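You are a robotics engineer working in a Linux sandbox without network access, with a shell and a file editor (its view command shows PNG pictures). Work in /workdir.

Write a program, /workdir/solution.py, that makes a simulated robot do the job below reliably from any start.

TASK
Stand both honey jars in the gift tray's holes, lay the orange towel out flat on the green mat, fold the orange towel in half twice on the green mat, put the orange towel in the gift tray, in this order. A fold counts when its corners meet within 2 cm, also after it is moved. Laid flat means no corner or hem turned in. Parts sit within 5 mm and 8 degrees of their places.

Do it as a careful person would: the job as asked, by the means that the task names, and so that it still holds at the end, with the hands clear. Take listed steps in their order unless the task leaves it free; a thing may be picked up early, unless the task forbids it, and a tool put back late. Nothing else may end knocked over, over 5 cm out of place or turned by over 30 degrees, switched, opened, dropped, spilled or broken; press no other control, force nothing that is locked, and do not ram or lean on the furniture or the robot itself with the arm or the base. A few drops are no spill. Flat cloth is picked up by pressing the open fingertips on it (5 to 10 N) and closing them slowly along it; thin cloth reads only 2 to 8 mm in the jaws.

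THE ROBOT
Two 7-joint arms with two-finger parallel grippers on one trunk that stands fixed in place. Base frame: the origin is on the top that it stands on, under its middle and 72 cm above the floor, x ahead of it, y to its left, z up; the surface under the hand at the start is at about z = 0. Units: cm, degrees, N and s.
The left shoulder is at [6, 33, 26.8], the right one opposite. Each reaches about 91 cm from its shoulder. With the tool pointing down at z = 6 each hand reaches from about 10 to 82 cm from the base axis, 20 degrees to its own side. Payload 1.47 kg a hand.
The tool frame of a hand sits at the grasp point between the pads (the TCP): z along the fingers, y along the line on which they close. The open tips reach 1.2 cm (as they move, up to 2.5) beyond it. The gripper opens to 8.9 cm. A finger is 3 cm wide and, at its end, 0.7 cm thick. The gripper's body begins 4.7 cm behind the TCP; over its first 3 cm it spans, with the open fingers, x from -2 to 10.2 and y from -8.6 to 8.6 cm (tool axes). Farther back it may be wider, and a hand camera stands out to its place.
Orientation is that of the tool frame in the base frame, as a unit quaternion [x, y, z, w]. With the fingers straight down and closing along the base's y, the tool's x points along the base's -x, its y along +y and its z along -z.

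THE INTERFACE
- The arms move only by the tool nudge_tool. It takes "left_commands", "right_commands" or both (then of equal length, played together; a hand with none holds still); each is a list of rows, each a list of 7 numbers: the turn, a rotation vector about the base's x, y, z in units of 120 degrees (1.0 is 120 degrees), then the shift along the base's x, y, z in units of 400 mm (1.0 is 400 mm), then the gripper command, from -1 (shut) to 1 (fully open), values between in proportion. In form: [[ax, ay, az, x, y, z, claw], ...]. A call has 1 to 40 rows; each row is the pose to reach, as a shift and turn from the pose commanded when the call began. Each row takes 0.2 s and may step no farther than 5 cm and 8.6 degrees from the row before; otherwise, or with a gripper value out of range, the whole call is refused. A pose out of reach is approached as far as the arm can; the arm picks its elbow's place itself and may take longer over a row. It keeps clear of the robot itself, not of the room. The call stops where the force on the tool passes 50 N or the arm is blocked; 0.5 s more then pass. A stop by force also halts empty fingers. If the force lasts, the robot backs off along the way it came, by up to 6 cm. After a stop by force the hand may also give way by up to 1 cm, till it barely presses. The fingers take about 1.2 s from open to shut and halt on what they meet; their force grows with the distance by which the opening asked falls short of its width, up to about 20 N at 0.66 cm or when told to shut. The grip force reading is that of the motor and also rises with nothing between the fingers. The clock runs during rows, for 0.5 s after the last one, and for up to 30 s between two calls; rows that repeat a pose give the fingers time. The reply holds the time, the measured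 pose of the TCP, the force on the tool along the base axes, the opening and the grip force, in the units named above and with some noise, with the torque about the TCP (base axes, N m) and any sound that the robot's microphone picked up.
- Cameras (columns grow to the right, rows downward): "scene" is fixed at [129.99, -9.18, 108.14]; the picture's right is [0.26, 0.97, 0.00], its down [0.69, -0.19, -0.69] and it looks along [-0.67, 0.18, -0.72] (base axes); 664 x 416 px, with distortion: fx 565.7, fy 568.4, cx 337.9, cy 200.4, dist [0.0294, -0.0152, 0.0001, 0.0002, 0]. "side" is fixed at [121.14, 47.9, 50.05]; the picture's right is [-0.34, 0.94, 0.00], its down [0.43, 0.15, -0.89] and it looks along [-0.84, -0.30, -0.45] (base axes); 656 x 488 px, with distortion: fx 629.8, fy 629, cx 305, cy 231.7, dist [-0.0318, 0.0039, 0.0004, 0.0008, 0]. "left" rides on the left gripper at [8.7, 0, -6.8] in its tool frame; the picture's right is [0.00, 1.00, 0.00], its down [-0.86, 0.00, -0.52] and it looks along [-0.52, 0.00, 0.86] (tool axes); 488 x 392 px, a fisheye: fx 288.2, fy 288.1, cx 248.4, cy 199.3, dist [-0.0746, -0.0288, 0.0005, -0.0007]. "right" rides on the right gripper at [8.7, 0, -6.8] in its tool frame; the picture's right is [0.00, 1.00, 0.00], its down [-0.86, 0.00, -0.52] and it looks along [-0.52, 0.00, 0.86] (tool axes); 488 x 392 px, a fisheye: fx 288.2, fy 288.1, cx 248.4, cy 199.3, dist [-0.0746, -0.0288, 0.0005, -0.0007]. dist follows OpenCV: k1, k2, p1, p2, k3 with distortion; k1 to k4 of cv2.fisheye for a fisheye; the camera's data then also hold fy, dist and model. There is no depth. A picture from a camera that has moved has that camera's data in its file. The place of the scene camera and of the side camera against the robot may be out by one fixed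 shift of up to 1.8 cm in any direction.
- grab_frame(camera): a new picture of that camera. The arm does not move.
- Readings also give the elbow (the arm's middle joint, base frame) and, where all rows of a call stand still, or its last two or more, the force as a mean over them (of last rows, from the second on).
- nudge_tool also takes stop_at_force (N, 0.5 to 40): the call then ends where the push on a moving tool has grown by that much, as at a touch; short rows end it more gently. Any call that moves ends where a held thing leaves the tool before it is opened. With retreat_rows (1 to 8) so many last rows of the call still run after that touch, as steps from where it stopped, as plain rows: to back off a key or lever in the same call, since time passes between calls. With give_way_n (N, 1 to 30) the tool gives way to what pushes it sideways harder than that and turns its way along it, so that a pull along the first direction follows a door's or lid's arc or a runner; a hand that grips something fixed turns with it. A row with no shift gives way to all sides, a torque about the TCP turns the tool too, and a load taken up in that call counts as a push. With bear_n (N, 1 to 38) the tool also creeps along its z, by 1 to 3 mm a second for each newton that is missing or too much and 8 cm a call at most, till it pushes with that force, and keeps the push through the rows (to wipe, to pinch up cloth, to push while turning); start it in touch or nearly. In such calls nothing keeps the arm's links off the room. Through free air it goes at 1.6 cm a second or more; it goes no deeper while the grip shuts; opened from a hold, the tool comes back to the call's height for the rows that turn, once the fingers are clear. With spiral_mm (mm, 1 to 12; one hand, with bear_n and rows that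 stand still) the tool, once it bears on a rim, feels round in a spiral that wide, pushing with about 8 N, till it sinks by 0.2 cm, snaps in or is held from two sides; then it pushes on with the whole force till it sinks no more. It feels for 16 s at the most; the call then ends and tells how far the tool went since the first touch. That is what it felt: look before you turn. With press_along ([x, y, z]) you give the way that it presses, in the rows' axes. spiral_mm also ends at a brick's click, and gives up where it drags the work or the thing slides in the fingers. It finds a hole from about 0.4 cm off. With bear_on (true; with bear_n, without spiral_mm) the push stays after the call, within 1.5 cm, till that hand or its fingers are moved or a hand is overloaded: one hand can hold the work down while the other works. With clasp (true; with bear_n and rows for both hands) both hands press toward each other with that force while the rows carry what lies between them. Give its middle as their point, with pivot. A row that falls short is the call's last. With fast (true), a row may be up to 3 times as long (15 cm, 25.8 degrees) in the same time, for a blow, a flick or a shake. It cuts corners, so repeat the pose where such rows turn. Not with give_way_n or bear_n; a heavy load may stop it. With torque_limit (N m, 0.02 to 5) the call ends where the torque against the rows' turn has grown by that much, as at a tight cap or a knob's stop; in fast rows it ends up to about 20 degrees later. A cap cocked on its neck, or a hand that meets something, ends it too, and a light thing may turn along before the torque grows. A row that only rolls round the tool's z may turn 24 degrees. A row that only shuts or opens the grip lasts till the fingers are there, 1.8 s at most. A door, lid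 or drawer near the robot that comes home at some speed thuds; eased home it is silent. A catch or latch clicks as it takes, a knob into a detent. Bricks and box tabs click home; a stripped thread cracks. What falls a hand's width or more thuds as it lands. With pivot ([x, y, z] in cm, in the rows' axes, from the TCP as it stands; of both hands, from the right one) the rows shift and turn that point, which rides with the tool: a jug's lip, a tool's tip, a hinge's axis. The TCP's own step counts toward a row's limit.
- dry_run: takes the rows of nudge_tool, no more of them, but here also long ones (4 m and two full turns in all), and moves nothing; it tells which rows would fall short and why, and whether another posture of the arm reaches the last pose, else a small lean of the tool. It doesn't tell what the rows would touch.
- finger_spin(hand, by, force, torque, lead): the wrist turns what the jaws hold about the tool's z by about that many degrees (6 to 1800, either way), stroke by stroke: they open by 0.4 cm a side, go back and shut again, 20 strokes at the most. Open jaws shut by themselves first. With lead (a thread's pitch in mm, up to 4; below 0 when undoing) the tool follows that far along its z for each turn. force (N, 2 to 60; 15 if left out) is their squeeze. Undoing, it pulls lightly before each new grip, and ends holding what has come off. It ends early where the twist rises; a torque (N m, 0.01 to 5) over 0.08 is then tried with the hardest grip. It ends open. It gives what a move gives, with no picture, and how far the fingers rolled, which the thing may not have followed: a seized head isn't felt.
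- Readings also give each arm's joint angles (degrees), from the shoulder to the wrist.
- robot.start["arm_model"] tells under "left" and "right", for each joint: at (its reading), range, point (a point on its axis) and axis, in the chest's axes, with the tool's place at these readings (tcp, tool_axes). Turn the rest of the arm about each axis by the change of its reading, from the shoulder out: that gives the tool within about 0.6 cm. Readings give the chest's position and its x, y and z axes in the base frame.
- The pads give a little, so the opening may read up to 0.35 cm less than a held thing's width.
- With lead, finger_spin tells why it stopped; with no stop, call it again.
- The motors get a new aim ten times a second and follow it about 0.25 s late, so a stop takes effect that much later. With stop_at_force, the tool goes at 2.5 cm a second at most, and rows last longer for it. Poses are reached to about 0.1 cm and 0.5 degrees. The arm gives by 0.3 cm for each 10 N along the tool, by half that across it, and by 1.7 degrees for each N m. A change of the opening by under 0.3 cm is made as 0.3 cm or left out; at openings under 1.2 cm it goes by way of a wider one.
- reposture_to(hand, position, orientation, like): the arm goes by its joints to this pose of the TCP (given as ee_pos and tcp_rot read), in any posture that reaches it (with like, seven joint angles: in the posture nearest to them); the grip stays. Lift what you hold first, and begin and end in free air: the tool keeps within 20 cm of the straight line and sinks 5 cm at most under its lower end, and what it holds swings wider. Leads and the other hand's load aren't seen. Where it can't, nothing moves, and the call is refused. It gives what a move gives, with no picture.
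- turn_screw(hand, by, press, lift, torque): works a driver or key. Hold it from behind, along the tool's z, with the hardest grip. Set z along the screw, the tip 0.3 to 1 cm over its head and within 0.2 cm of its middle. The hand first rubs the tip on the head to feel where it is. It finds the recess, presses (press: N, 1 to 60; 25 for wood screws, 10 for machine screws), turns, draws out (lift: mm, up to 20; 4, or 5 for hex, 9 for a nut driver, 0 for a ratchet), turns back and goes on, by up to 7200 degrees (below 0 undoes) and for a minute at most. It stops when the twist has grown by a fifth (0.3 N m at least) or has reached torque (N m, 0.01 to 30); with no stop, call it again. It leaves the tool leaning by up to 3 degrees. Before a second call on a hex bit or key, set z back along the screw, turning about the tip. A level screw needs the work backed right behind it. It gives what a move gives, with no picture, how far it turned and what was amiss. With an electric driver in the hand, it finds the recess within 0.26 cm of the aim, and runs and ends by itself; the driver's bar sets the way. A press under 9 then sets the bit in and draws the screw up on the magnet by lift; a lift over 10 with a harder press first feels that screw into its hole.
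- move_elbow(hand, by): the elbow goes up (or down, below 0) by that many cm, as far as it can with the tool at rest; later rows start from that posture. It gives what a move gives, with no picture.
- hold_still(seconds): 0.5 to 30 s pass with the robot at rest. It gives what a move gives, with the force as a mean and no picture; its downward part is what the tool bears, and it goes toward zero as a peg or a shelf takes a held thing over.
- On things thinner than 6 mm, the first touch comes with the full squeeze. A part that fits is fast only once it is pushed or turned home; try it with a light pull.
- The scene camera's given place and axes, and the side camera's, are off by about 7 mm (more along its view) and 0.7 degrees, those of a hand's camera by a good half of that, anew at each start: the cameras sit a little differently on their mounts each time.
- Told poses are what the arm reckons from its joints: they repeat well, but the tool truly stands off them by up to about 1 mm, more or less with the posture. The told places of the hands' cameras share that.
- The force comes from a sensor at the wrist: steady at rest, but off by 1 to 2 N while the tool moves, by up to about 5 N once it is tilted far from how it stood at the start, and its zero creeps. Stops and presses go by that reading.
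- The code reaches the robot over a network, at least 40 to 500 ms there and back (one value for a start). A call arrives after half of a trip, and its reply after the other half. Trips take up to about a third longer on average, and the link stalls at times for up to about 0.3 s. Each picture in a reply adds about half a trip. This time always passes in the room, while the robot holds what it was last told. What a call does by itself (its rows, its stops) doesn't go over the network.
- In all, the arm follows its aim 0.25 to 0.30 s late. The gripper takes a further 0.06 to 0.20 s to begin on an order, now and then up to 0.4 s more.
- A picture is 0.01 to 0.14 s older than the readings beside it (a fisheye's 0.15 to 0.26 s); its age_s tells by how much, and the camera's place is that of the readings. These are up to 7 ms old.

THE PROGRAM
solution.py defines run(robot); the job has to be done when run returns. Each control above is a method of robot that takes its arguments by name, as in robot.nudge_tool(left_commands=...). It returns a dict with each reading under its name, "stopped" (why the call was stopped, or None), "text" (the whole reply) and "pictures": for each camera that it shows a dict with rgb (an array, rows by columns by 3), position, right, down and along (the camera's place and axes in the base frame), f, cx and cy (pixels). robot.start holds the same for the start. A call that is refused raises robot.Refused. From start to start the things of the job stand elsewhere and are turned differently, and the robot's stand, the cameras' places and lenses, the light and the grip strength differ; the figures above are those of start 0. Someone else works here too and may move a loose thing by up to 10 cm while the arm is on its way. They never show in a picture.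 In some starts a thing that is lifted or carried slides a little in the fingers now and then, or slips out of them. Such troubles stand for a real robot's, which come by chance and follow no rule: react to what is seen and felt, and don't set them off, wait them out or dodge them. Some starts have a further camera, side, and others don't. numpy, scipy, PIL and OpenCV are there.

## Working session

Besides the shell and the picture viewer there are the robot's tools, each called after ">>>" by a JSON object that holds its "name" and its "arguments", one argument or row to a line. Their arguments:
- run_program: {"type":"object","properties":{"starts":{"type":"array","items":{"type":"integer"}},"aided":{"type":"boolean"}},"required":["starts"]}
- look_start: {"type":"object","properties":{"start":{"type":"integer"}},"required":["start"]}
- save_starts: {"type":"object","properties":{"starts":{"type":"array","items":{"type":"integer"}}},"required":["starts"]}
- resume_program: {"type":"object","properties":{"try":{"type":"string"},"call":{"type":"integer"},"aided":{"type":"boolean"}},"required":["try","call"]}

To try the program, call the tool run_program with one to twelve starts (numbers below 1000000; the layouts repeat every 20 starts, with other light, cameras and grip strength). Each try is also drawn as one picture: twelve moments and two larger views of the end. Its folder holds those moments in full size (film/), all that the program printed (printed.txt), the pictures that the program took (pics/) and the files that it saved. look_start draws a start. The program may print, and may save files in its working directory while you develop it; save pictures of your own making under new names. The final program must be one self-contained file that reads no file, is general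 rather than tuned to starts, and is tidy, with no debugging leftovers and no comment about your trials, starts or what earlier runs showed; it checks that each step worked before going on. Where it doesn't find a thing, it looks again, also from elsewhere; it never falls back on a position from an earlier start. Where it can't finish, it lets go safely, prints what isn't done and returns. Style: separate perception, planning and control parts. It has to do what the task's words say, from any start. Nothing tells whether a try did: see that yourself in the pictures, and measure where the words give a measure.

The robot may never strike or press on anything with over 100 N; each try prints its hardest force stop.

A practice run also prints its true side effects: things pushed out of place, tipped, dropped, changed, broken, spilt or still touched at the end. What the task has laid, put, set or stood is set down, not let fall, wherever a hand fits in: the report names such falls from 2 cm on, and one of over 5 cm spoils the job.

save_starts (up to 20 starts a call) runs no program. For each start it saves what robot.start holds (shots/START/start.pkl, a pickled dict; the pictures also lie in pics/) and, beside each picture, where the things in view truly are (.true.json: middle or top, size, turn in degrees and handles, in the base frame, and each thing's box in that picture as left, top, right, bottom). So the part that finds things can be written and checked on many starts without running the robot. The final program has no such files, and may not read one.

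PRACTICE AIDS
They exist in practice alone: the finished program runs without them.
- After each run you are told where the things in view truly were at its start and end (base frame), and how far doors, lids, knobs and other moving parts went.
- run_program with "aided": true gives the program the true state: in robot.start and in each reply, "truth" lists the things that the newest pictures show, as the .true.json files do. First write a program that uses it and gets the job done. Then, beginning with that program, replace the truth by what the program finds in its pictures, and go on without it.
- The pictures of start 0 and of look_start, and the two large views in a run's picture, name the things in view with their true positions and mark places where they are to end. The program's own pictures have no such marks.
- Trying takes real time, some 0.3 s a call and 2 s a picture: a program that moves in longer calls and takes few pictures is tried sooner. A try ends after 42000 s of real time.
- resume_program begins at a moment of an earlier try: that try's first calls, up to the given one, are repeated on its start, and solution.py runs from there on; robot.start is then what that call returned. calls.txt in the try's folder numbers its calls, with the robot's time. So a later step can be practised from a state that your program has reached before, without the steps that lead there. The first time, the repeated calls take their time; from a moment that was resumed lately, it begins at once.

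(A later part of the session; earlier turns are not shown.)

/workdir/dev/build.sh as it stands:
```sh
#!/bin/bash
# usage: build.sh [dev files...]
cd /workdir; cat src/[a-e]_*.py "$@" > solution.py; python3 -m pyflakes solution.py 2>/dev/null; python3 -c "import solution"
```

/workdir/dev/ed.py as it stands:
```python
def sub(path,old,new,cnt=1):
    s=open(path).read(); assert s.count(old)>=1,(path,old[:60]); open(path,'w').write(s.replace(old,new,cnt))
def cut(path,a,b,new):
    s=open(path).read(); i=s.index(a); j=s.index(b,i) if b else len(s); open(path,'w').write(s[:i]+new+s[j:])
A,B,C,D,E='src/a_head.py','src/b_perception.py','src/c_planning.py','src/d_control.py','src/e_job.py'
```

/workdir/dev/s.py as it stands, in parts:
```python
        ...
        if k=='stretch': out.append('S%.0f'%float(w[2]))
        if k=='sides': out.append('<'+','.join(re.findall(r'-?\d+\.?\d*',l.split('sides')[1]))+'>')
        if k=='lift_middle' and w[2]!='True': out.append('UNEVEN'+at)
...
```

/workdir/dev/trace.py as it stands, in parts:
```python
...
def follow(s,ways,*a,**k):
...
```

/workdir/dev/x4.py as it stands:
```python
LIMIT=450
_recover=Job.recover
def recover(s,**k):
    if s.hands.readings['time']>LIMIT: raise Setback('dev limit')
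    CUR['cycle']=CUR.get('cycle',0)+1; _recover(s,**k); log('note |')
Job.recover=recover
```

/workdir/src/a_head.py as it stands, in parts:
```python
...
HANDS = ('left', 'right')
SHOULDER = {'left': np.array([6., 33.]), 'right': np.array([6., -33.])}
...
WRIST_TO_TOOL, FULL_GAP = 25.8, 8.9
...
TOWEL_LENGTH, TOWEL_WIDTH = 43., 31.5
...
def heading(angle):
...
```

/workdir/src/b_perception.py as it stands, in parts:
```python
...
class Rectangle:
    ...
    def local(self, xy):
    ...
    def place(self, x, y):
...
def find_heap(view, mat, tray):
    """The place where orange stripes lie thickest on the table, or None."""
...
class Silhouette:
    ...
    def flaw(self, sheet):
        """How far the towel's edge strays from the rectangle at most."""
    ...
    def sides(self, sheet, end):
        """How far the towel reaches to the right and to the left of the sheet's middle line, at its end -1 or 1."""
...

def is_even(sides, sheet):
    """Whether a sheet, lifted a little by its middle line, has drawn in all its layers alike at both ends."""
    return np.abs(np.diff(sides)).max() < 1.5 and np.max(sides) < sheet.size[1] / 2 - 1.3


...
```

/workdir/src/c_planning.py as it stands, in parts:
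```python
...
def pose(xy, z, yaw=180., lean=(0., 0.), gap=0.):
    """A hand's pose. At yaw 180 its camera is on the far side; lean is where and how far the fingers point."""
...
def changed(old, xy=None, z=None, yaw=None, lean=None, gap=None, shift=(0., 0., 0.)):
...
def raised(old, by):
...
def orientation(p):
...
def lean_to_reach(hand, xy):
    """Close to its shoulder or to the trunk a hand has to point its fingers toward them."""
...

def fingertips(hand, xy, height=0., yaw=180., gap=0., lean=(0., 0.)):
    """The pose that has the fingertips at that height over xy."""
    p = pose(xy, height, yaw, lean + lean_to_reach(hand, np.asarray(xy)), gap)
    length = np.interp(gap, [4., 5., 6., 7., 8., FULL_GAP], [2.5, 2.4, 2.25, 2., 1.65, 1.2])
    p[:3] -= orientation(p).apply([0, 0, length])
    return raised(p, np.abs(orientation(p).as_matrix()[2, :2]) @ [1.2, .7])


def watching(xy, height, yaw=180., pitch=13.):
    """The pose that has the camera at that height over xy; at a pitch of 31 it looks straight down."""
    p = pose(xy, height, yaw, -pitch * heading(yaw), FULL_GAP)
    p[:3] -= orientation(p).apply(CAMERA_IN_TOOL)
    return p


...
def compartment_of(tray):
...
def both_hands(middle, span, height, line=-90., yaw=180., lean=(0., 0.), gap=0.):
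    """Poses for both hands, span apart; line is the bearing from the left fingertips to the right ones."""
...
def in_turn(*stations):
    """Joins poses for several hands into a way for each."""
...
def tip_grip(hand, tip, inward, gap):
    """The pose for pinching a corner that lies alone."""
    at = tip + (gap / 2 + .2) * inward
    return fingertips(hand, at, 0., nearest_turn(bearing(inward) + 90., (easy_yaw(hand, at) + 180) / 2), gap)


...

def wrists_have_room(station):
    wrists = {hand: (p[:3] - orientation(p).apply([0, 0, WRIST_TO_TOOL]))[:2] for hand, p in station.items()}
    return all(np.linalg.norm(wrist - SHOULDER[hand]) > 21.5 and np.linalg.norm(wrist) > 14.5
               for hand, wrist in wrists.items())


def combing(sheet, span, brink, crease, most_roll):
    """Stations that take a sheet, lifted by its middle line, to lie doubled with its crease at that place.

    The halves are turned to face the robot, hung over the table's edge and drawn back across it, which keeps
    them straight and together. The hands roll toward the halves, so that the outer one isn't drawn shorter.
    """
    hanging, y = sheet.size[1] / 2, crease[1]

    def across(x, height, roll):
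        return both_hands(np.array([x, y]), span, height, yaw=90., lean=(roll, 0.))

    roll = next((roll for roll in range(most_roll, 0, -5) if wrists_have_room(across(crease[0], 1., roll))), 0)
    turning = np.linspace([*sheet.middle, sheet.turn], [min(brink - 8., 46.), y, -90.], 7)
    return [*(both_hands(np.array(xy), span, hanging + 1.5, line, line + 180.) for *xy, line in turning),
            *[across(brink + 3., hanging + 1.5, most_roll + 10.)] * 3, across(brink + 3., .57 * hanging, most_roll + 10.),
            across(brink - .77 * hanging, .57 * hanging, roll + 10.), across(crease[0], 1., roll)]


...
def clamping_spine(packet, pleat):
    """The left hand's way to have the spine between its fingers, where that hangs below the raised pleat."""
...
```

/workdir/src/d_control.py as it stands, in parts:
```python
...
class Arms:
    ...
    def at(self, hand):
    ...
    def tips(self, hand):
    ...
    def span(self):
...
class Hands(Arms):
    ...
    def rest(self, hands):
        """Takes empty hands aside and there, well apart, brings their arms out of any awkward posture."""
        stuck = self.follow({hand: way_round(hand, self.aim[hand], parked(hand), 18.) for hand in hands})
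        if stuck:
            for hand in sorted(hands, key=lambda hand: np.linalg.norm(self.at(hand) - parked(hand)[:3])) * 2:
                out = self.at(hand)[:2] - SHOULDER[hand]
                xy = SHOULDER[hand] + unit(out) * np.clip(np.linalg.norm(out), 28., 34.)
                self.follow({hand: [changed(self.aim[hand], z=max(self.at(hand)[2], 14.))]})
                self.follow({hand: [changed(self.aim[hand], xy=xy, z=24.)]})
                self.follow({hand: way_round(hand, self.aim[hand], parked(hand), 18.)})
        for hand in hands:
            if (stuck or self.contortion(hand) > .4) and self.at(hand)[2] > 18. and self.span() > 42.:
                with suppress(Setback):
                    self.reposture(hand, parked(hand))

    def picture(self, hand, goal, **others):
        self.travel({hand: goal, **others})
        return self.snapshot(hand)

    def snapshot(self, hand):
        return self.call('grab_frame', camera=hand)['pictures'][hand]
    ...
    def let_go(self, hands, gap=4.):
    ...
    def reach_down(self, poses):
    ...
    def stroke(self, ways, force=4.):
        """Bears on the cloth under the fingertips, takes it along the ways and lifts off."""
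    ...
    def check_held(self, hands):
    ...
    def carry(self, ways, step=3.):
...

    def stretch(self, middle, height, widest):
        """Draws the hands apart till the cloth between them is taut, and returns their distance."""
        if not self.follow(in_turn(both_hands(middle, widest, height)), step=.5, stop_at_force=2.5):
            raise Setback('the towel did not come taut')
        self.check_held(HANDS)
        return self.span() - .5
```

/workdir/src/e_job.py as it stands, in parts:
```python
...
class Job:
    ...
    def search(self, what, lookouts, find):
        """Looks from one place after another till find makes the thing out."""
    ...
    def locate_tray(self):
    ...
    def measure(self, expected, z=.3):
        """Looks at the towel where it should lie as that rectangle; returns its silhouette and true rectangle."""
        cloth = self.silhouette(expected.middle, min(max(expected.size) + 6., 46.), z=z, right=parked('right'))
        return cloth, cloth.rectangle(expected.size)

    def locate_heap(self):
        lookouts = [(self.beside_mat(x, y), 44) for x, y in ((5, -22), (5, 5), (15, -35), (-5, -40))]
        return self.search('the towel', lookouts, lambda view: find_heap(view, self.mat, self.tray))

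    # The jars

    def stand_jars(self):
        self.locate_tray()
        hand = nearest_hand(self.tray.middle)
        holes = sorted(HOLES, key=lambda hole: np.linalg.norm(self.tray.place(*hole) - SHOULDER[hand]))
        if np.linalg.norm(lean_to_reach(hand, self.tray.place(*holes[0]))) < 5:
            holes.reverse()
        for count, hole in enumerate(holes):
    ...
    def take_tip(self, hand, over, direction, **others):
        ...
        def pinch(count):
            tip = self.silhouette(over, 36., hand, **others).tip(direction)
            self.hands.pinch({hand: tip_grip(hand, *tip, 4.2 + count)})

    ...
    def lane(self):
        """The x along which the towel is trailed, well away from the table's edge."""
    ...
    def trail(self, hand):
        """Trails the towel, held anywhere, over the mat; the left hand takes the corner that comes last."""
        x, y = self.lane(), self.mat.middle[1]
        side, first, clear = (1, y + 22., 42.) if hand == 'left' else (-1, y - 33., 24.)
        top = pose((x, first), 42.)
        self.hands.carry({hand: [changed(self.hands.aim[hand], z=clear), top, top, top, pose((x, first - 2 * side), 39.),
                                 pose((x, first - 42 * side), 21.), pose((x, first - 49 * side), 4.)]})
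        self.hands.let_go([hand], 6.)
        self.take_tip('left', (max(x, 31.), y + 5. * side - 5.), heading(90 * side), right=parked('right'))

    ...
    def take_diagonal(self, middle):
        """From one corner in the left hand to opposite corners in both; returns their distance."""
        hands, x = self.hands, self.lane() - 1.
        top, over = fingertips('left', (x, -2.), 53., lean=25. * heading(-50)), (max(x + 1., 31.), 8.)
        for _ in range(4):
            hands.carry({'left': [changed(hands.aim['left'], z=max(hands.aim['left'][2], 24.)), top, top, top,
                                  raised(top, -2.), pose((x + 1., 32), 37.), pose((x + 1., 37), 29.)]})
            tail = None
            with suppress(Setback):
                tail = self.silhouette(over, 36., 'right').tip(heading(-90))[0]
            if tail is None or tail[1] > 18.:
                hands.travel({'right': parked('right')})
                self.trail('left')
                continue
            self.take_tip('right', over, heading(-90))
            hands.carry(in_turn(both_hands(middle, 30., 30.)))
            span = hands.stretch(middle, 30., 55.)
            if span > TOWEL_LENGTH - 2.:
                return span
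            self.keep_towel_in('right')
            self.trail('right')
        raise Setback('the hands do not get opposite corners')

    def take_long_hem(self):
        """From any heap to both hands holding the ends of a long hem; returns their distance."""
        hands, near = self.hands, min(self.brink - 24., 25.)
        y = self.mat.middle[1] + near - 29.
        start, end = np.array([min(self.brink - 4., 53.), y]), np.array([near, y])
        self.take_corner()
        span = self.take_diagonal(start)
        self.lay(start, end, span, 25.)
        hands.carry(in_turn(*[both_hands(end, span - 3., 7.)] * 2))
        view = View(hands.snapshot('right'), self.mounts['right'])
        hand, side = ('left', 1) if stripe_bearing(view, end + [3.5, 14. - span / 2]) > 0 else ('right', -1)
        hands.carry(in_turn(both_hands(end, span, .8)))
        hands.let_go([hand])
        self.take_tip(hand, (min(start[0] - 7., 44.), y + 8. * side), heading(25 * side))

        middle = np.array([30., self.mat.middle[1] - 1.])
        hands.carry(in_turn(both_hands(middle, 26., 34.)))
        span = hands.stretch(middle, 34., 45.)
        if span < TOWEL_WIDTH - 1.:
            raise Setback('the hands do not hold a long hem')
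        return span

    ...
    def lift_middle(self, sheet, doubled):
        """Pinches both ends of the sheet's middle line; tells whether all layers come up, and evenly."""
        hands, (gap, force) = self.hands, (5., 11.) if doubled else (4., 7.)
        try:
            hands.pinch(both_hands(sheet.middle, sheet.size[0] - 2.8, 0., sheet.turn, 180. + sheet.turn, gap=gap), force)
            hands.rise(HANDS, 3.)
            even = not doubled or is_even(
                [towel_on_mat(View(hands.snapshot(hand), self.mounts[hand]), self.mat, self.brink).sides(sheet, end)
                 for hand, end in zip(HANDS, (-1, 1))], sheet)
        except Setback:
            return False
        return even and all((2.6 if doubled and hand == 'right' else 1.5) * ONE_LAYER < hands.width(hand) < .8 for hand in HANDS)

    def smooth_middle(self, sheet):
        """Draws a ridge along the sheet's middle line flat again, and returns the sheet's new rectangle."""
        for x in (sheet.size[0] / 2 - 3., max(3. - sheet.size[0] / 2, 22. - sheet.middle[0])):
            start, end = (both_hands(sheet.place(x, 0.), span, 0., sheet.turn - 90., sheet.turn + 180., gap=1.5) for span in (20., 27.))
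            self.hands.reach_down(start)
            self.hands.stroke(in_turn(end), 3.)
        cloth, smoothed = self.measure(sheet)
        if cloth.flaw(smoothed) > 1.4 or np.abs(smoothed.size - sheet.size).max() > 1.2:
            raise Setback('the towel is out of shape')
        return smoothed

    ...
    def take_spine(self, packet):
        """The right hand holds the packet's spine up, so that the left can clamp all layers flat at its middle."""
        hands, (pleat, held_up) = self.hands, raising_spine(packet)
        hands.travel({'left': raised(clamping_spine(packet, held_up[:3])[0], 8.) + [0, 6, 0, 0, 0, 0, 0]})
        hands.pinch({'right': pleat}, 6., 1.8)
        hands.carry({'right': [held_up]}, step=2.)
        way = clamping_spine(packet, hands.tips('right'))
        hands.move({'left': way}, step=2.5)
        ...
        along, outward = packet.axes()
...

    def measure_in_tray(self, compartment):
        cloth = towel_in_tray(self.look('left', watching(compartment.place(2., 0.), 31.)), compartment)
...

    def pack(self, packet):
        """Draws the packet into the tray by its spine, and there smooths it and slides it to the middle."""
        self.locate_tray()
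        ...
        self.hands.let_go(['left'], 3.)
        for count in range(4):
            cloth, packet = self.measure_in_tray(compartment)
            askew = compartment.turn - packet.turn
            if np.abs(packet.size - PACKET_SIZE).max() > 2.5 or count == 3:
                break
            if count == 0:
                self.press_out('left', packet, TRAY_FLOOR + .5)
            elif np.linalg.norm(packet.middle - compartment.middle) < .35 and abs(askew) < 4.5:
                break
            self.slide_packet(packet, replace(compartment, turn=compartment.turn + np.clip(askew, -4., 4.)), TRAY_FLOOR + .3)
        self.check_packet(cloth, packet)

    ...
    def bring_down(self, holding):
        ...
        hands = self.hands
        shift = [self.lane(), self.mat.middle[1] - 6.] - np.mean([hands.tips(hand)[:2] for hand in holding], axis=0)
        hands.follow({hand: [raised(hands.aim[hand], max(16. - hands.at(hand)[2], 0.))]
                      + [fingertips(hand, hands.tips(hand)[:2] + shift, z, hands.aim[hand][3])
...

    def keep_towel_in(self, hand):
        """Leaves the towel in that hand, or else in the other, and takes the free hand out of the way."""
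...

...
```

```bash
cd /workdir && cat dev/sil.py && python3 dev/sil.py 4 480 073_60:279.9 073_60:327.9 073_76:336.9 073_76:590.9; python3 dev/s.py 073 | cut -c1-900
```

```text
"""sil.py cols w RUN_start:time[:kind] : silhouettes with fitted rectangle; kind 0 flat,1 F1,2 F2"""
LAST=[0]
exec(open('/workdir/dev/lib.py').read())
ims=[]
for a in sys.argv[3:]:
    s,t,*k=a.split(':'); d=kept_at(*s.split('_'),float(t)); k=int(k[0]) if k else 0
    size=np.array([(31.5,43),(21.5,31.5),(15.75,21.5),(21.5,15.75),(21.5,15.75)][k]); z=.6 if k else .3
    if k==4: T=d['tray']; S=towel_in_tray(d['view'],Rectangle(T.place(*COMPARTMENT),T.turn,COMPARTMENT_SIZE)); z=1.1
    else: S=towel_on_mat(d['view'],d['mat'],d['brink'],z)
    R=S.rectangle(size); reach=size.max()/2+4
    p=Plan(d['view'],R.middle,reach,z,reach/300); im=show(p)
    for q,e in zip(S.edge,R.outside(S.edge)): cv2.circle(im,px(p,q),1 if abs(e)<.8 else 2,(0,255,255) if abs(e)<.8 else (0,0,255),-1)
    cv2.polylines(im,[np.array([px(p,c) for c in R.corners()])],True,(255,0,255),1)
    for q in ([] if d['C'] is None else d['C']): cv2.circle(im,px(p,q[:2]),4,(255,0,0),-1)
    cv2.putText(im,'%s %s f%.1f'%(a,R.size.round(1),S.flaw(R)),(4,20),0,.7,(0,0,255),2); ims.append(im)
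mont(ims,'/workdir/dev/m.png',int(sys.argv[1]),int(sys.argv[2]))
60: w59 t1 !!gather:the fingers are empty@147 t1 w26 tr t0 w36 S46 t0 w26/23 S36 [31.5x42.3 f1.3 o0.89@255] [31.4x42.9 f1.5 o1.00@279] iron iron [31.1x43.2 f1.2 o0.98@309] iron [31.1x43.2 f1.3 o0.97@327] !!spread:does not lie flat@327 keep 
    t0 w23 t2 w26 S42 t5 w26/26 S36 [8.8x20.9 f2.2 o0.27@446] !!spread:did not open out@446 keep 
    t6 w96 tr t2 w33 !!stretch:the fingers are empty@521 Rr END@542 22.5 z0
61: w92 t0 !!gather:the fingers are empty@169 t0 w16 tr t0 w33 S47 t0 w16/29 S35 [22.5x43.0 f0.9 o0.86@290] [31.8x43.5 f0.5 o0.99@317] Rr iron [31.8x43.5 f0.6 o0.99@347] SPREAD w23/23 Rl Rr [21.8x32.3 f0.3 F1=1.0,0.9@400] w44/40 <13.2,12.5> <13.5,13.1> Rl [16.3x22.4 f0.6 F2=2.4@449] [22.3x16.4 f0.4 F2=2.4@475] !!scoop:the fingers are empty@491 [22.4x16.3 f0.6 F2=2.4@499] scoop20 [21.9x15.5 f3.2 F2=4.8@527] w52 !!pack:apart in the tray@542 END@563 23.4 z0
62: w128 t0 !!gather:the fingers are empty@156 t1 w20 tr t1 w32 !!stretch:the fingers are empty@215 Rl keep 
    t3 w20 tr t0 w36 tr t1 w121 S43 t0 w36/23 S30 !!take_long_hem:hold a long hem@374 keep 
    t0 w20 S43 t2 w36/23 S30 !!take_long_hem:hold a long hem@462 Rl END@484 37.8 z0
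63: stop(from two sides)@70 w85 t0 w18 tr t1 w33 !!stretch:the fingers are empty@208 keep 
    t5 w30 tr t5 w18 S42 t1 w33/33 S27 !!take_long_hem:hold a long hem@316 keep 
    t4 w37 S43 t0 w18/30 S31 [20.3x37.4 f1.7 o0.73@409] [31.6x37.6 f1.6 o0.86@432] !!spread:does not lie flat@432 Rl keep 
    t2 w22 t0 w37 S41 t0 w18/37 S36 [24.1x30.2 f1.5 o0.48@548] !!spread:did not open out@548 stop(stop: fell short)@553 Rl Rr END@574 25.5 z-9
64: !!move_jar:thing left the tool@101 RIGHT_JAR w68 t1 w20 tr t3 w40 S36 keep t0 !!gather:the fingers are empty@316 t0 w20 tr t1 w20 !!stretch:the fingers are empty@381 keep 
    t0 w33 S47 t5 w53/33 S39 [39.6x14.1 f10.4 o0.09@479] !!spread:did not open out@479 stop(stop: fell short)@485 Rr END@506 32.8 z-23
67: w115 t0 w21 tr !!take_long_hem:thing left the tool@195 keep 
    t2 w23 t2 !!gather:the fingers are empty@277 t0 !!gather:the fingers are empty@298 t0 !!gather:the fingers are empty@318 keep 
    t4 w37 t0 !!gather:the fingers are empty@410 t0 !!gather:the fingers are empty@431 t0 !!gather:the fingers are empty@452 END@460 46.7 z0
69: !!take_jar:not in the fingers@62 RIGHT_JAR w72 t0 w22 tr t2 w36 S48 t0 w25/29 S40 [31.5x42.8 f0.4 o0.91@295] [31.6x43.2 f0.7 o0.99@316] Rr iron [31.5x43.2 f0.4 o0.99@341] SPREAD w29/25 Rl Rr [21.4x32.1 f0.4 F1=1.2,1.0@391] w40/43 <12.7,12.6> <12.6,12.7> Rl [16.0x21.9 f0.6 F2=2.5@432] [22.1x16.2 f0.5 F2=2.5@455] scoop22 [21.5x15.9 f2.5 F2=3.9@478] w115 !!pack:apart in the tray@491 END@508 21.4 z0
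71: w127 stop(stop: fell short)@132 stop(stop: fell short)@133 stop(stop: fell short)@138 stop(stop: fell short)@139 stop(stop: fell short)@145 stop(stop: fell short)@146 stop(stop: fell short)@147 stop(stop: fell short)@161 stop(stop: fell short)@162 stop(stop: fell short)@168 stop(stop: fell short)@169 stop(stop: fell short)@174 stop(stop: fell short)@175 stop(stop: fell short)@176 stop(stop: fell short)@190 stop(stop: fell short)@191 stop(stop: fell short)@197 stop(stop: fell short)@198 stop(stop: fell short)@203 stop(stop: fell short)@204 stop(stop: fell short)@205 !!trail:fell short@205 Rr keep 
    t2 w19 t0 w25 S51 t0 w19/31 S38 [22.7x42.4 f0.8 o0.82@329] [31.6x43.2 f0.5 o0.99@352] iron [31.5x43.2 f0.4 o1.00@370] SPREAD w25/28 Rl Rr [21.5x32.0 f0.4 F1=1.1,0.8@418] w47/121 <14.1,12.7> <13.3,13.> UNEVEN@438 [21.6x31.9 f0.2 F1=0.9,1.0@462] w43/43 <13.1,12.7> <12.8,12.4> Rl [16.3x22.1 f0.5 F2=3.0@503] [22.3x16.3 f0.8 F2=2.8@527] scoop28 [22.0x14.8 f1.4 F2=3.9@550] w78 !!pack:apart in the tray@563 END@582 8.1 z0
73: w56 t1 !!gather:the fingers are empty@158 t1 w32 tr t0 w32 S46 t1 w32/36 S35 [20.8x42.4 f1.4 o0.83@273] [31.4x43.0 f1.1 o0.99@298] Rr iron iron [31.2x42.8 f0.7 o0.99@337] SPREAD w28/28 Rl Rr [21.4x31.8 f0.4 F1=0.9,1.1@396] w28/44 <13.1,12.5> <13.,12.2> Rl [16.1x21.8 f1.1 F2=2.3@444] [21.5x16.1 f1.2 F2=2.7@468] scoop24 [20.9x14.7 f1.1 F2=3.2@493] w52 !!pack:apart in the tray@507 END@526 21.8 z0
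76: w63 t0 w18 tr t0 !!gather:the fingers are empty@192 t0 w18 S47 t0 w18/30 S36 [31.5x41.6 f2.6 o0.74@266] [31.2x42.7 f3.4 o0.96@288] iron iron [31.5x43.0 f3.3 o0.96@318] iron [31.5x42.9 f3.2 o0.96@336] !!spread:does not lie flat@336 keep 
    t0 w22 t0 w33 S49 t2 !!gather:the fingers are empty@431 t1 w22/22 S36 [31.5x42.6 f0.9 o0.75@475] [31.5x42.9 f0.7 o0.99@495] iron iron [31.3x43.2 f0.7 o0.99@524] iron [31.5x43.2 f0.7 o0.99@543] SPREAD !!gather:the fingers are empty@568 UNEVEN@568 [26.1x42.4 f1.8 o0.83@590] !!smooth_middle:is out of shape@590 Rr END@596 50.1 z0
```

View /workdir/dev/m.png

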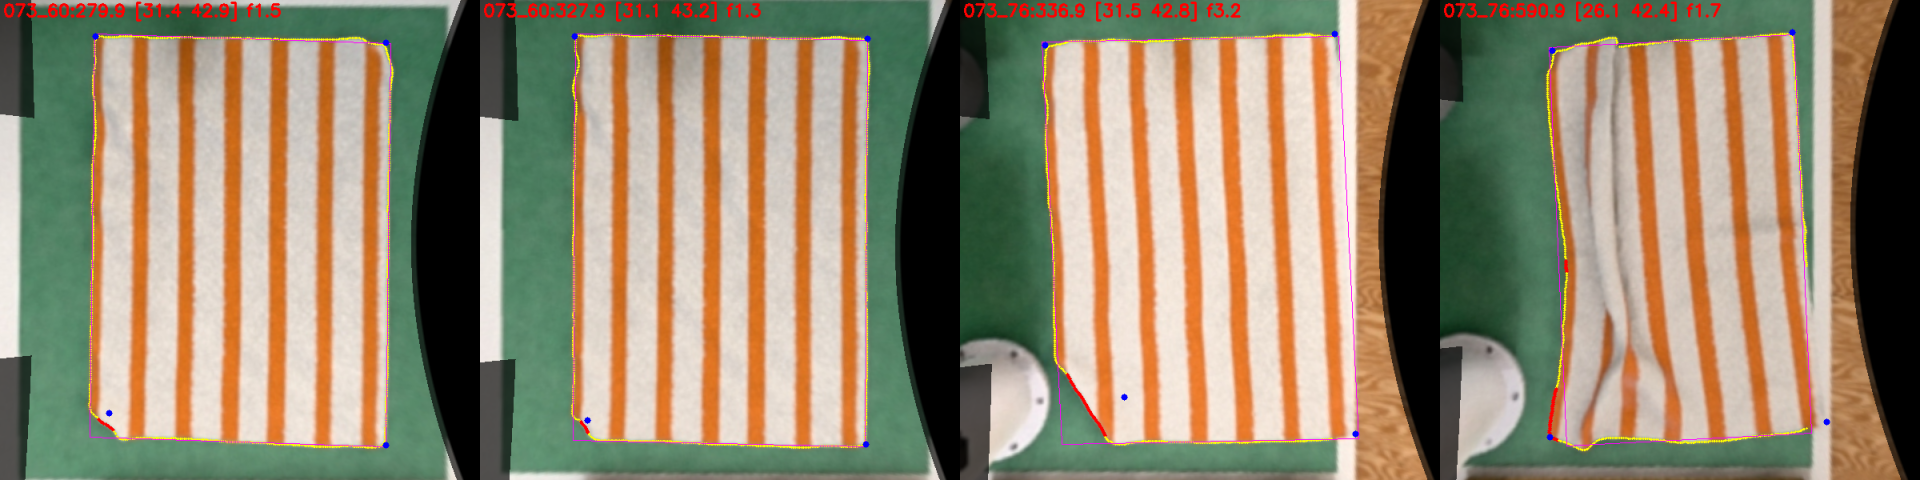

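```bash
cd /workdir; grep -E "tip|gather|trail|!!|keep" runs/073_start67/log.txt | sed -E 's/ o0\..*//' | cut -c1-230; echo; grep -E "stop|gather" runs/073_start71/log.txt | head -4 | cut -c1-260; cat dev/kin.py
```

```text
 148.9    gather  l[31.0,51.2,28.0] w8.88 r[32.8,-11.9,4.9] w1.15 C[[18.7,-26.2,0.5],[20.2,-17.8,0.1],[39.8,-14.2,0.1],[27.6,-21.7,3.4]]
 169.1     tip [32.2 -0.1] [-0.5  0.8] l[24.0,5.4,27.4] w8.88 r[31.0,-51.2,28.0] w8.88 C[[32.5,-0.4,0.1],[16.0,9.6,0.4],[33.0,28.9,0.1],[16.3,24.9,0.8]]
 192.1     gather  l[30.9,1.9,4.4] w0.21 r[31.0,-51.2,28.0] w8.88 C[[32.6,1.3,1.4],[16.0,9.6,0.4],[33.0,28.9,0.2],[16.4,24.8,0.6]]
 192.1    trail 
 195.8   !! take_long_hem stopped in row 14 (left hand): the held thing left the tool; the commanded pose is now the measured one l[26.9,0.0,43.0] w0.00 r[31.0,-51.2,28.0] w8.88 C[[41.5,2.2,0.9],[36.0,-6.6,0.1],[33.3,24.4,0.3],[20
 203.2  keep_towel_in  l[30.9,51.1,28.0] w8.88 r[31.0,-51.2,28.0] w8.88 C[[41.4,2.2,0.9],[36.0,-6.6,0.1],[33.3,24.4,0.3],[20.1,4.5,1.1]]
 213.3    tip [37.6 -7.4] [-0.6  0.8] l[25.1,11.2,27.5] w8.88 r[31.0,-51.2,27.9] w8.88 C[[41.4,2.2,0.9],[36.0,-6.6,0.1],[33.3,24.4,0.3],[20.1,4.5,1.1]]
 230.8    gather  l[36.0,-5.5,4.9] w0.23 r[31.0,-51.2,27.9] w8.88 C[[44.1,1.2,0.9],[37.3,-7.2,0.1],[32.6,24.2,0.4],[20.7,3.5,1.2]]
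 244.9    tip [22.2 24.7] [0.2 1. ] l[25.8,36.9,29.0] w0.23 r[24.0,8.0,27.5] w8.88 C[[30.6,31.5,19.0],[20.0,30.5,7.8],[21.0,26.4,0.1],[27.1,37.6,0.2]]
 265.8     tip [21.7 25.3] [ 0.1 -1. ] l[24.0,15.4,27.4] w8.88 r[31.0,-51.2,28.0] w8.88 C[[27.8,-16.5,1.4],[18.9,0.7,0.5],[21.8,25.3,0.1],[33.2,16.5,0.1]]
 277.9     !! gather the fingers are empty l[22.3,22.7,4.7] w0.00 r[31.0,-51.2,28.0] w8.88 C[[27.4,-16.3,1.3],[18.8,1.7,0.5],[21.7,27.1,0.1],[33.4,17.9,0.1]]
 285.5     tip [21.6 27.1] [ 0.1 -1. ] l[24.0,15.4,27.4] w8.88 r[31.0,-51.1,28.0] w8.88 C[[27.4,-16.3,1.3],[18.8,1.7,0.5],[21.7,27.1,0.1],[33.4,17.9,0.1]]
 298.0     !! gather the fingers are empty l[22.2,24.0,4.8] w0.00 r[31.0,-51.1,28.0] w8.88 C[[26.9,-14.7,1.1],[18.7,4.0,0.5],[21.3,29.5,0.1],[33.3,20.3,0.1]]
 305.5     tip [21.3 29.5] [ 0.1 -1. ] l[24.1,15.4,27.4] w8.88 r[31.0,-51.1,28.0] w8.88 C[[26.9,-14.7,1.1],[18.7,4.0,0.5],[21.4,29.5,0.1],[33.3,20.3,0.1]]
 318.5     !! gather the fingers are empty l[22.1,25.9,4.8] w0.00 r[31.0,-51.1,28.0] w8.88 C[[26.7,-12.3,0.7],[18.5,6.9,0.5],[21.1,32.3,0.1],[33.1,23.1,0.1]]
 325.1  keep_towel_in  l[31.0,51.2,28.0] w8.83 r[31.0,-51.1,28.0] w8.88 C[[26.7,-12.3,0.7],[18.5,6.9,0.5],[21.1,32.3,0.1],[33.1,23.1,0.1]]
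 335.2    tip [29.1 -9.2] [-0.6  0.8] l[25.0,3.0,27.3] w8.83 r[31.0,-51.2,28.0] w8.88 C[[26.7,-12.3,0.7],[18.5,6.9,0.5],[21.1,32.3,0.1],[33.1,23.1,0.1]]
 353.8    gather  l[27.5,-7.3,4.6] w0.37 r[31.1,-51.2,28.0] w8.88 C[[24.9,-10.8,0.8],[18.5,6.6,0.5],[21.1,32.3,0.1],[33.1,23.1,0.1]]
 367.7    tip [25.8 19. ] [-0.1  1. ] l[25.7,36.9,29.0] w0.37 r[24.1,8.0,27.5] w8.88 C[[21.3,36.8,24.7],[19.2,34.5,4.8],[26.1,19.0,0.3],[32.3,34.5,0.1]]
 388.2     tip [22.8 28. ] [ 0.2 -1. ] l[24.1,15.3,27.4] w8.88 r[31.0,-51.2,28.0] w8.88 C[[22.3,-16.1,0.1],[23.7,6.7,0.1],[22.8,28.0,0.1],[37.7,16.5,0.1]]
 410.7     !! gather the fingers are empty l[23.7,25.5,4.6] w0.00 r[31.0,-51.2,28.0] w8.88 C[[22.6,-15.8,0.1],[23.5,8.1,0.1],[23.6,30.8,0.1],[37.8,17.5,0.1]]
 418.2     tip [23.5 30.7] [ 0.1 -1. ] l[24.1,15.4,27.4] w8.88 r[30.9,-51.2,28.0] w8.88 C[[22.6,-15.8,0.1],[23.5,8.1,0.1],[23.6,30.7,0.1],[38.0,17.5,0.1]]
 431.6     !! gather the fingers are empty l[24.2,27.7,4.6] w0.00 r[30.9,-51.2,28.0] w8.88 C[[22.9,-13.9,0.1],[23.4,10.2,0.1],[23.2,32.9,0.1],[38.5,19.5,0.1]]
 439.1     tip [23.1 32.8] [ 0.2 -1. ] l[24.1,15.4,27.4] w8.88 r[31.0,-51.1,28.0] w8.88 C[[22.9,-13.9,0.1],[23.4,10.2,0.1],[23.2,32.9,0.1],[38.5,19.5,0.1]]
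 452.2     !! gather the fingers are empty l[24.0,29.4,4.7] w0.00 r[31.0,-51.1,28.0] w8.88 C[[22.9,-11.2,0.1],[23.2,13.0,0.1],[22.5,35.5,0.2],[38.2,22.4,0.1]]

 118.1    gather  l[31.0,51.2,28.0] w8.87 r[47.8,-12.0,4.6] w1.27 C[[33.7,-26.2,0.5],[35.1,-17.9,0.1],[55.2,-12.6,0.1],[42.2,-20.8,3.4]] o0.19 top6.1 d[8.4,20.8,15.7,10.5,25.4,8.3]
 132.2        stop: fell short l[32.7,48.4,27.9] w8.87 r[39.2,27.5,16.6] w6.97 goal [ 29.1   5.5  27.4 180.   13.   -0.    8.9] [ 31.  -51.1  28.  180.    0.    0.    8.9] [-35 -34   3 139   3  74 -33] [-120  -81  159   -4   22  103   61]
 133.3        stop: fell short l[32.7,48.6,27.9] w8.87 r[40.0,26.5,18.2] w8.87 goal [ 31.   51.1  28.  180.    0.    0.    8.9] [ 31.  -51.1  28.  180.    0.    0.    8.9] [-35 -34   3 139   3  74 -33] [-122  -79  152   -4   28  105   60]
 138.8        stop: fell short l[31.0,51.1,28.0] w8.87 r[39.9,26.4,18.2] w8.87 goal [ 22.9  -3.5  24.  180.1   0.   -0.2   8.9] [-122  -78  152   -3   28  105   60]
LAST=[0]
exec(open('/workdir/dev/lib.py').read())
M=pickle.load(open('/workdir/shots/0/start.pkl','rb'))['arm_model']
def fk(h,q):
    m=M[h]; R=np.eye(3); t=np.array([0,0,26.8]); ax=[];pt=[]
    for a,p,d in zip(np.array(m['axis']),np.array(m['point']),np.radians(np.array(q)-m['at'])):
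        ax.append(R@a); pt.append(R@p+t); r=Rotation.from_rotvec(unit(a)*d).as_matrix(); t=t+R@(p-r@p); R=R@r
    P=R@m['tcp']+t; ax=np.array(ax); pt=np.array(pt)
    return P,R@np.array(m['tool_axes']).T,np.r_[np.cross(ax,P-pt).T/100,ax.T],pt
def ik(h,q,p,n=6,rest=None,k=0.):
    q=np.array(q,float); lo,hi=np.array(M[h]['range']).T
    for _ in range(n):
        P,R,J,_=fk(h,q); e=np.r_[(p[:3]-P)/100,(orientation(p)*Rotation.from_matrix(R).inv()).as_rotvec()]
        Ji=J.T@np.linalg.inv(J@J.T+1e-4*np.eye(6)); d=np.degrees(Ji@e)
        if rest is not None: d+=k*(np.eye(7)-Ji@J)@(rest-q)
        q=np.clip(q+d*min(1,15/np.abs(d).max()),lo,hi)
    return q
def normal_q(h,p):
    az=bearing(p[:2]-SHOULDER[h]); return ik(h,[-az if h=='left' else az,-15,0,110,0,75,p[3]-az-180],p,30)
def play(h,q,way,**k):
    out=[]
    for a,b in zip(way,way[1:]):
        for p in np.linspace(a,b,12)[1:]: q=ik(h,q,p,3,**k)
        out.append(q.round().astype(int))
    return q,out
if __name__=='__main__':
    sheet=Rectangle(np.array([40.7,8.]),0.,np.array([31.5,43.])); st=combing(sheet,28.7,60.,np.array([34.5,2.]))
    for h in HANDS:
        p0=both_hands(sheet.middle,28.7,0,0,180)[h]; q=normal_q(h,p0); way=[p0]+[s[h] for s in st]
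        e=raised(changed(way[-1],shift=(-3,0,0),lean=way[-1][4:6]-[7,0]),6)
        way+=[e]+way_round(h,e,watching((45,2),37.5) if h=='left' else parked(h),16.)
        print(h,q.round()); o=play(h,q,way)[1]
        for i in (3,6,7,10,11,12,13,16,-1): print(i,o[i])
```

```bash
cd /workdir && tail -12 runs/073_start76/log.txt | sed -E 's/ top.*//' | cut -c1-230
```

```text
 543.4  spread R([27.8 15. ] -2.9 [31.5 43.2] 0.4) l[20.6,14.7,37.4] w8.88 r[31.0,-51.1,28.0] w8.88 C[[42.4,-7.6,0.2],[11.6,-5.4,0.2],[13.4,37.0,0.1],[44.4,35.0,1.2]] o0.99
 568.2    !! gather the fingers are empty l[13.6,15.4,4.7] w0.00 r[42.1,14.3,4.3] w0.22 C[[42.5,-5.8,0.2],[11.5,-3.3,0.1],[14.7,37.4,0.1],[45.5,33.5,1.2]] o0.94
 568.2   lift_middle False l[13.6,15.4,4.7] w0.00 r[42.1,14.3,4.3] w0.22 C[[42.5,-5.8,0.2],[11.5,-3.3,0.1],[14.7,37.4,0.1],[45.5,33.5,1.2]] o0.94
 571.5   let_go  l[13.6,15.3,9.1] w4.00 r[42.2,14.4,9.1] w3.96 C[[42.5,-5.8,0.2],[11.5,-3.3,0.1],[14.7,37.4,0.1],[45.5,33.5,1.2]] o0.94
 579.1    stroke  l[41.1,27.8,8.4] w1.48 r[39.8,0.8,8.4] w1.55 C[[42.0,-7.8,0.2],[11.2,-3.7,0.1],[14.4,37.5,0.1],[45.3,35.3,1.1]] o0.99
 585.8    stroke  l[23.2,28.6,8.8] w1.48 r[21.3,1.6,8.4] w1.55 C[[40.6,-5.3,0.2],[14.9,-3.4,0.1],[14.9,37.7,0.1],[44.2,36.1,1.2]] o0.82
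 590.5    rectangle R([28.7 16.8] -3.0 [26.1 42.4] 0.4)
 590.5    flaw 1.77
 590.5   !! smooth_middle the towel is out of shape l[20.8,14.9,37.4] w8.88 r[31.0,-51.1,28.0] w8.88 C[[40.6,-5.3,0.2],[15.1,-3.4,0.1],[14.8,37.7,0.1],[44.2,36.1,1.2]] o0.83
 595.8   reposture right [  4 -40 -31 138 -20  79 -16]
 596.9  free_hands  l[31.1,51.2,28.0] w8.88 r[31.0,-51.1,28.0] w8.88 C[[40.6,-5.3,0.2],[15.1,-3.4,0.1],[14.8,37.7,0.1],[44.2,36.1,1.2]] o0.83
 596.9  END l[31.1,51.2,28.0] w8.88 r[31.0,-51.1,28.0] w8.88 C[[40.6,-5.3,0.2],[15.1,-3.4,0.1],[14.8,37.7,0.1],[44.2,36.1,1.2]] o0.83
```

```bash
cd /workdir && cat > /tmp/e.py <<'EOF'
exec(open('dev/ed.py').read())
cut(C,'def wrists_have_room','def combing','')
cut(C,'def fingertips','def watching','''def wrists_have_room(station):
    wrists = {hand: (p[:3] - orientation(p).apply([0, 0, WRIST_TO_TOOL]))[:2] for hand, p in station.items()}
    return all(np.linalg.norm(wrist - SHOULDER[hand]) > 21.5 and np.linalg.norm(wrist) > 14.5
               for hand, wrist in wrists.items())


def level_lean(hand, xy, yaw):
    """The least lean that reaches the place with both fingertips at one height, if there is such a lean."""
    leans = (pitch * heading(yaw) for pitch in sorted(range(-27, 28, 3), key=abs))
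    return next((lean for lean in leans if wrists_have_room({hand: pose(xy, 0., yaw, lean)})), lean_to_reach(hand, xy))


def fingertips(hand, xy, height=0., yaw=180., gap=0., lean=(0., 0.)):
    """The pose that has the fingertips at that height over xy."""
    xy, pressing = np.asarray(xy), gap > 2. and height < 1.
    p = pose(xy, height, yaw, lean + (level_lean(hand, xy, yaw) if pressing else lean_to_reach(hand, xy)), gap)
    length = np.interp(gap, [4., 5., 6., 7., 8., FULL_GAP], [2.5, 2.4, 2.25, 2., 1.65, 1.2])
    p[:3] -= orientation(p).apply([0, 0, length])
    return raised(p, np.abs(orientation(p).as_matrix()[2, :2]) @ [1.2, .7])


''')
sub(C,'(gap / 2 + .2) * inward','(gap / 2 + .45) * inward')
sub(E,'4.2 + count','4.7 + .8 * count')
cut(D,'    def stretch',None,'''    def stretch(self, middle, height, widest):
        """Draws the hands apart till the cloth between them is taut, or to the widest, and returns their distance."""
        self.follow(in_turn(both_hands(middle, widest, height)), step=.25, stop_at_force=2.5)
        self.check_held(HANDS)
        return self.span() - .2
''')
sub(E,'hands.stretch(middle, 30., 55.)','hands.stretch(middle, 30., 47.)')
sub(E,'hands.stretch(middle, 34., 45.)','hands.stretch(middle, 34., 41.)')
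sub(E,'if span > TOWEL_LENGTH - 2.:','if span > TOWEL_LENGTH - 4.:')
sub(E,'''        if span < TOWEL_WIDTH - 1.:
''','''        if span < TOWEL_WIDTH - 1.:
            self.keep_towel_in(hand)
''')
cut(E,"        side, first, clear =","        self.hands.let_go([hand], 6.)",'''        side, first, clear = (1, min(y + 22., 28.), 42.) if hand == 'left' else (-1, y - 33., 24.)
        top = pose((x, first), 42.)
        self.hands.carry({hand: [changed(self.hands.aim[hand], z=clear), top, top, top] + [
            pose((x, first - side * along), z, lean=(0., -side * lean)) for along, z, lean in ((2, 39, 0), (42, 21, 15), (49, 4.5, 25))]})
''')
sub(E,"(max(x, 31.), y + 5. * side - 5.)","(max(x, 31.), first - 22. * side)")
sub(B,'np.max(sides) < sheet.size[1] / 2 - 1.3','np.max(sides) < TOWEL_WIDTH / 2 - 2.15')
sub(B,'def is_even(sides, sheet):','def is_even(sides):')
sub(E,'for hand, end in zip(HANDS, (-1, 1))], sheet)','for hand, end in zip(HANDS, (-1, 1))])')
cut(E,'        for x in (sheet.size[0] / 2 - 3.','        if cloth.flaw(smoothed)','''        for count in range(4):
            cloth, smoothed = self.measure(sheet)
            slack, end = max((sheet.size[1] - cloth.sides(sheet, end).sum(), end) for end in (-1, 1))
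            if not .6 < slack < 9. or count == 3:
                break
            middle = sheet.place(max(end * (sheet.size[0] / 2 - 3.), 20. - sheet.middle[0]), 0.)
            start, goal = (both_hands(middle, span, 0., sheet.turn - 90., sheet.turn + 180.) for span in (20., 20.6 + slack))
            self.hands.reach_down(start)
            self.hands.stroke(in_turn(goal), 3.)
''')
cut(E,'        hands.follow({hand: [raised(hands.aim[hand], max(16.','    def keep_towel_in','''        clear = 16. if len(holding) == 2 else 36.
        hands.follow({hand: [raised(hands.aim[hand], max(16. - hands.at(hand)[2], 0.))]
                      + [fingertips(hand, hands.tips(hand)[:2] + shift, z, hands.aim[hand][3])
                         for z in (max(hands.tips(hand)[2], clear), 6.)] for hand in holding}, step=3.)

''')
sub(E,"shift = [self.lane(), self.mat.middle[1] - 6.]","shift = [self.lane() - 3., self.mat.middle[1] - 8.]")
cut(E,"        return self.search('the towel'","    # The jars",'''        with suppress(Setback):
            return self.search('the towel', lookouts, lambda view: find_heap(view, self.mat, self.tray))
        self.locate_tray()
        compartment = compartment_of(self.tray)
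        cloth = self.measure_in_tray(compartment)[0]
        return compartment.place(*np.clip(compartment.local(cloth.inside.mean(0)), -3.5, 3.5))

''')
s=open(E).read(); i=s.index('    def measure_in_tray'); j=s.index('    def pack('); blk=s[i:j]; s=s[:i]+s[j:]; s=s.replace('    def locate_heap',blk+'    def locate_heap'); open(E,'w').write(s)
sub(E,"raised(clamping_spine(packet, held_up[:3])[0], 8.) + [0, 6, 0, 0, 0, 0, 0]","changed(clamping_spine(packet, held_up[:3])[0], shift=(0., 6., 8.))")
sub('dev/s.py',"        if k=='sides': out","        if k=='shortfall': out.pop(); out.append('sf(%s,%s)'%tuple('%.1f'%float(x) for x in w[2:4]))\n        if k in('press_open','take_spine') and C is not None: out.append(k[:2]+'%.1f'%max(np.linalg.norm(a-b) for a in C for b in C))\n        if k=='sides': out")
EOF
python3 /tmp/e.py && sed -i 's/LIMIT=450/LIMIT=400/' dev/x4.py && dev/build.sh dev/trace.py dev/x4.py
```

```text
(no output)
```

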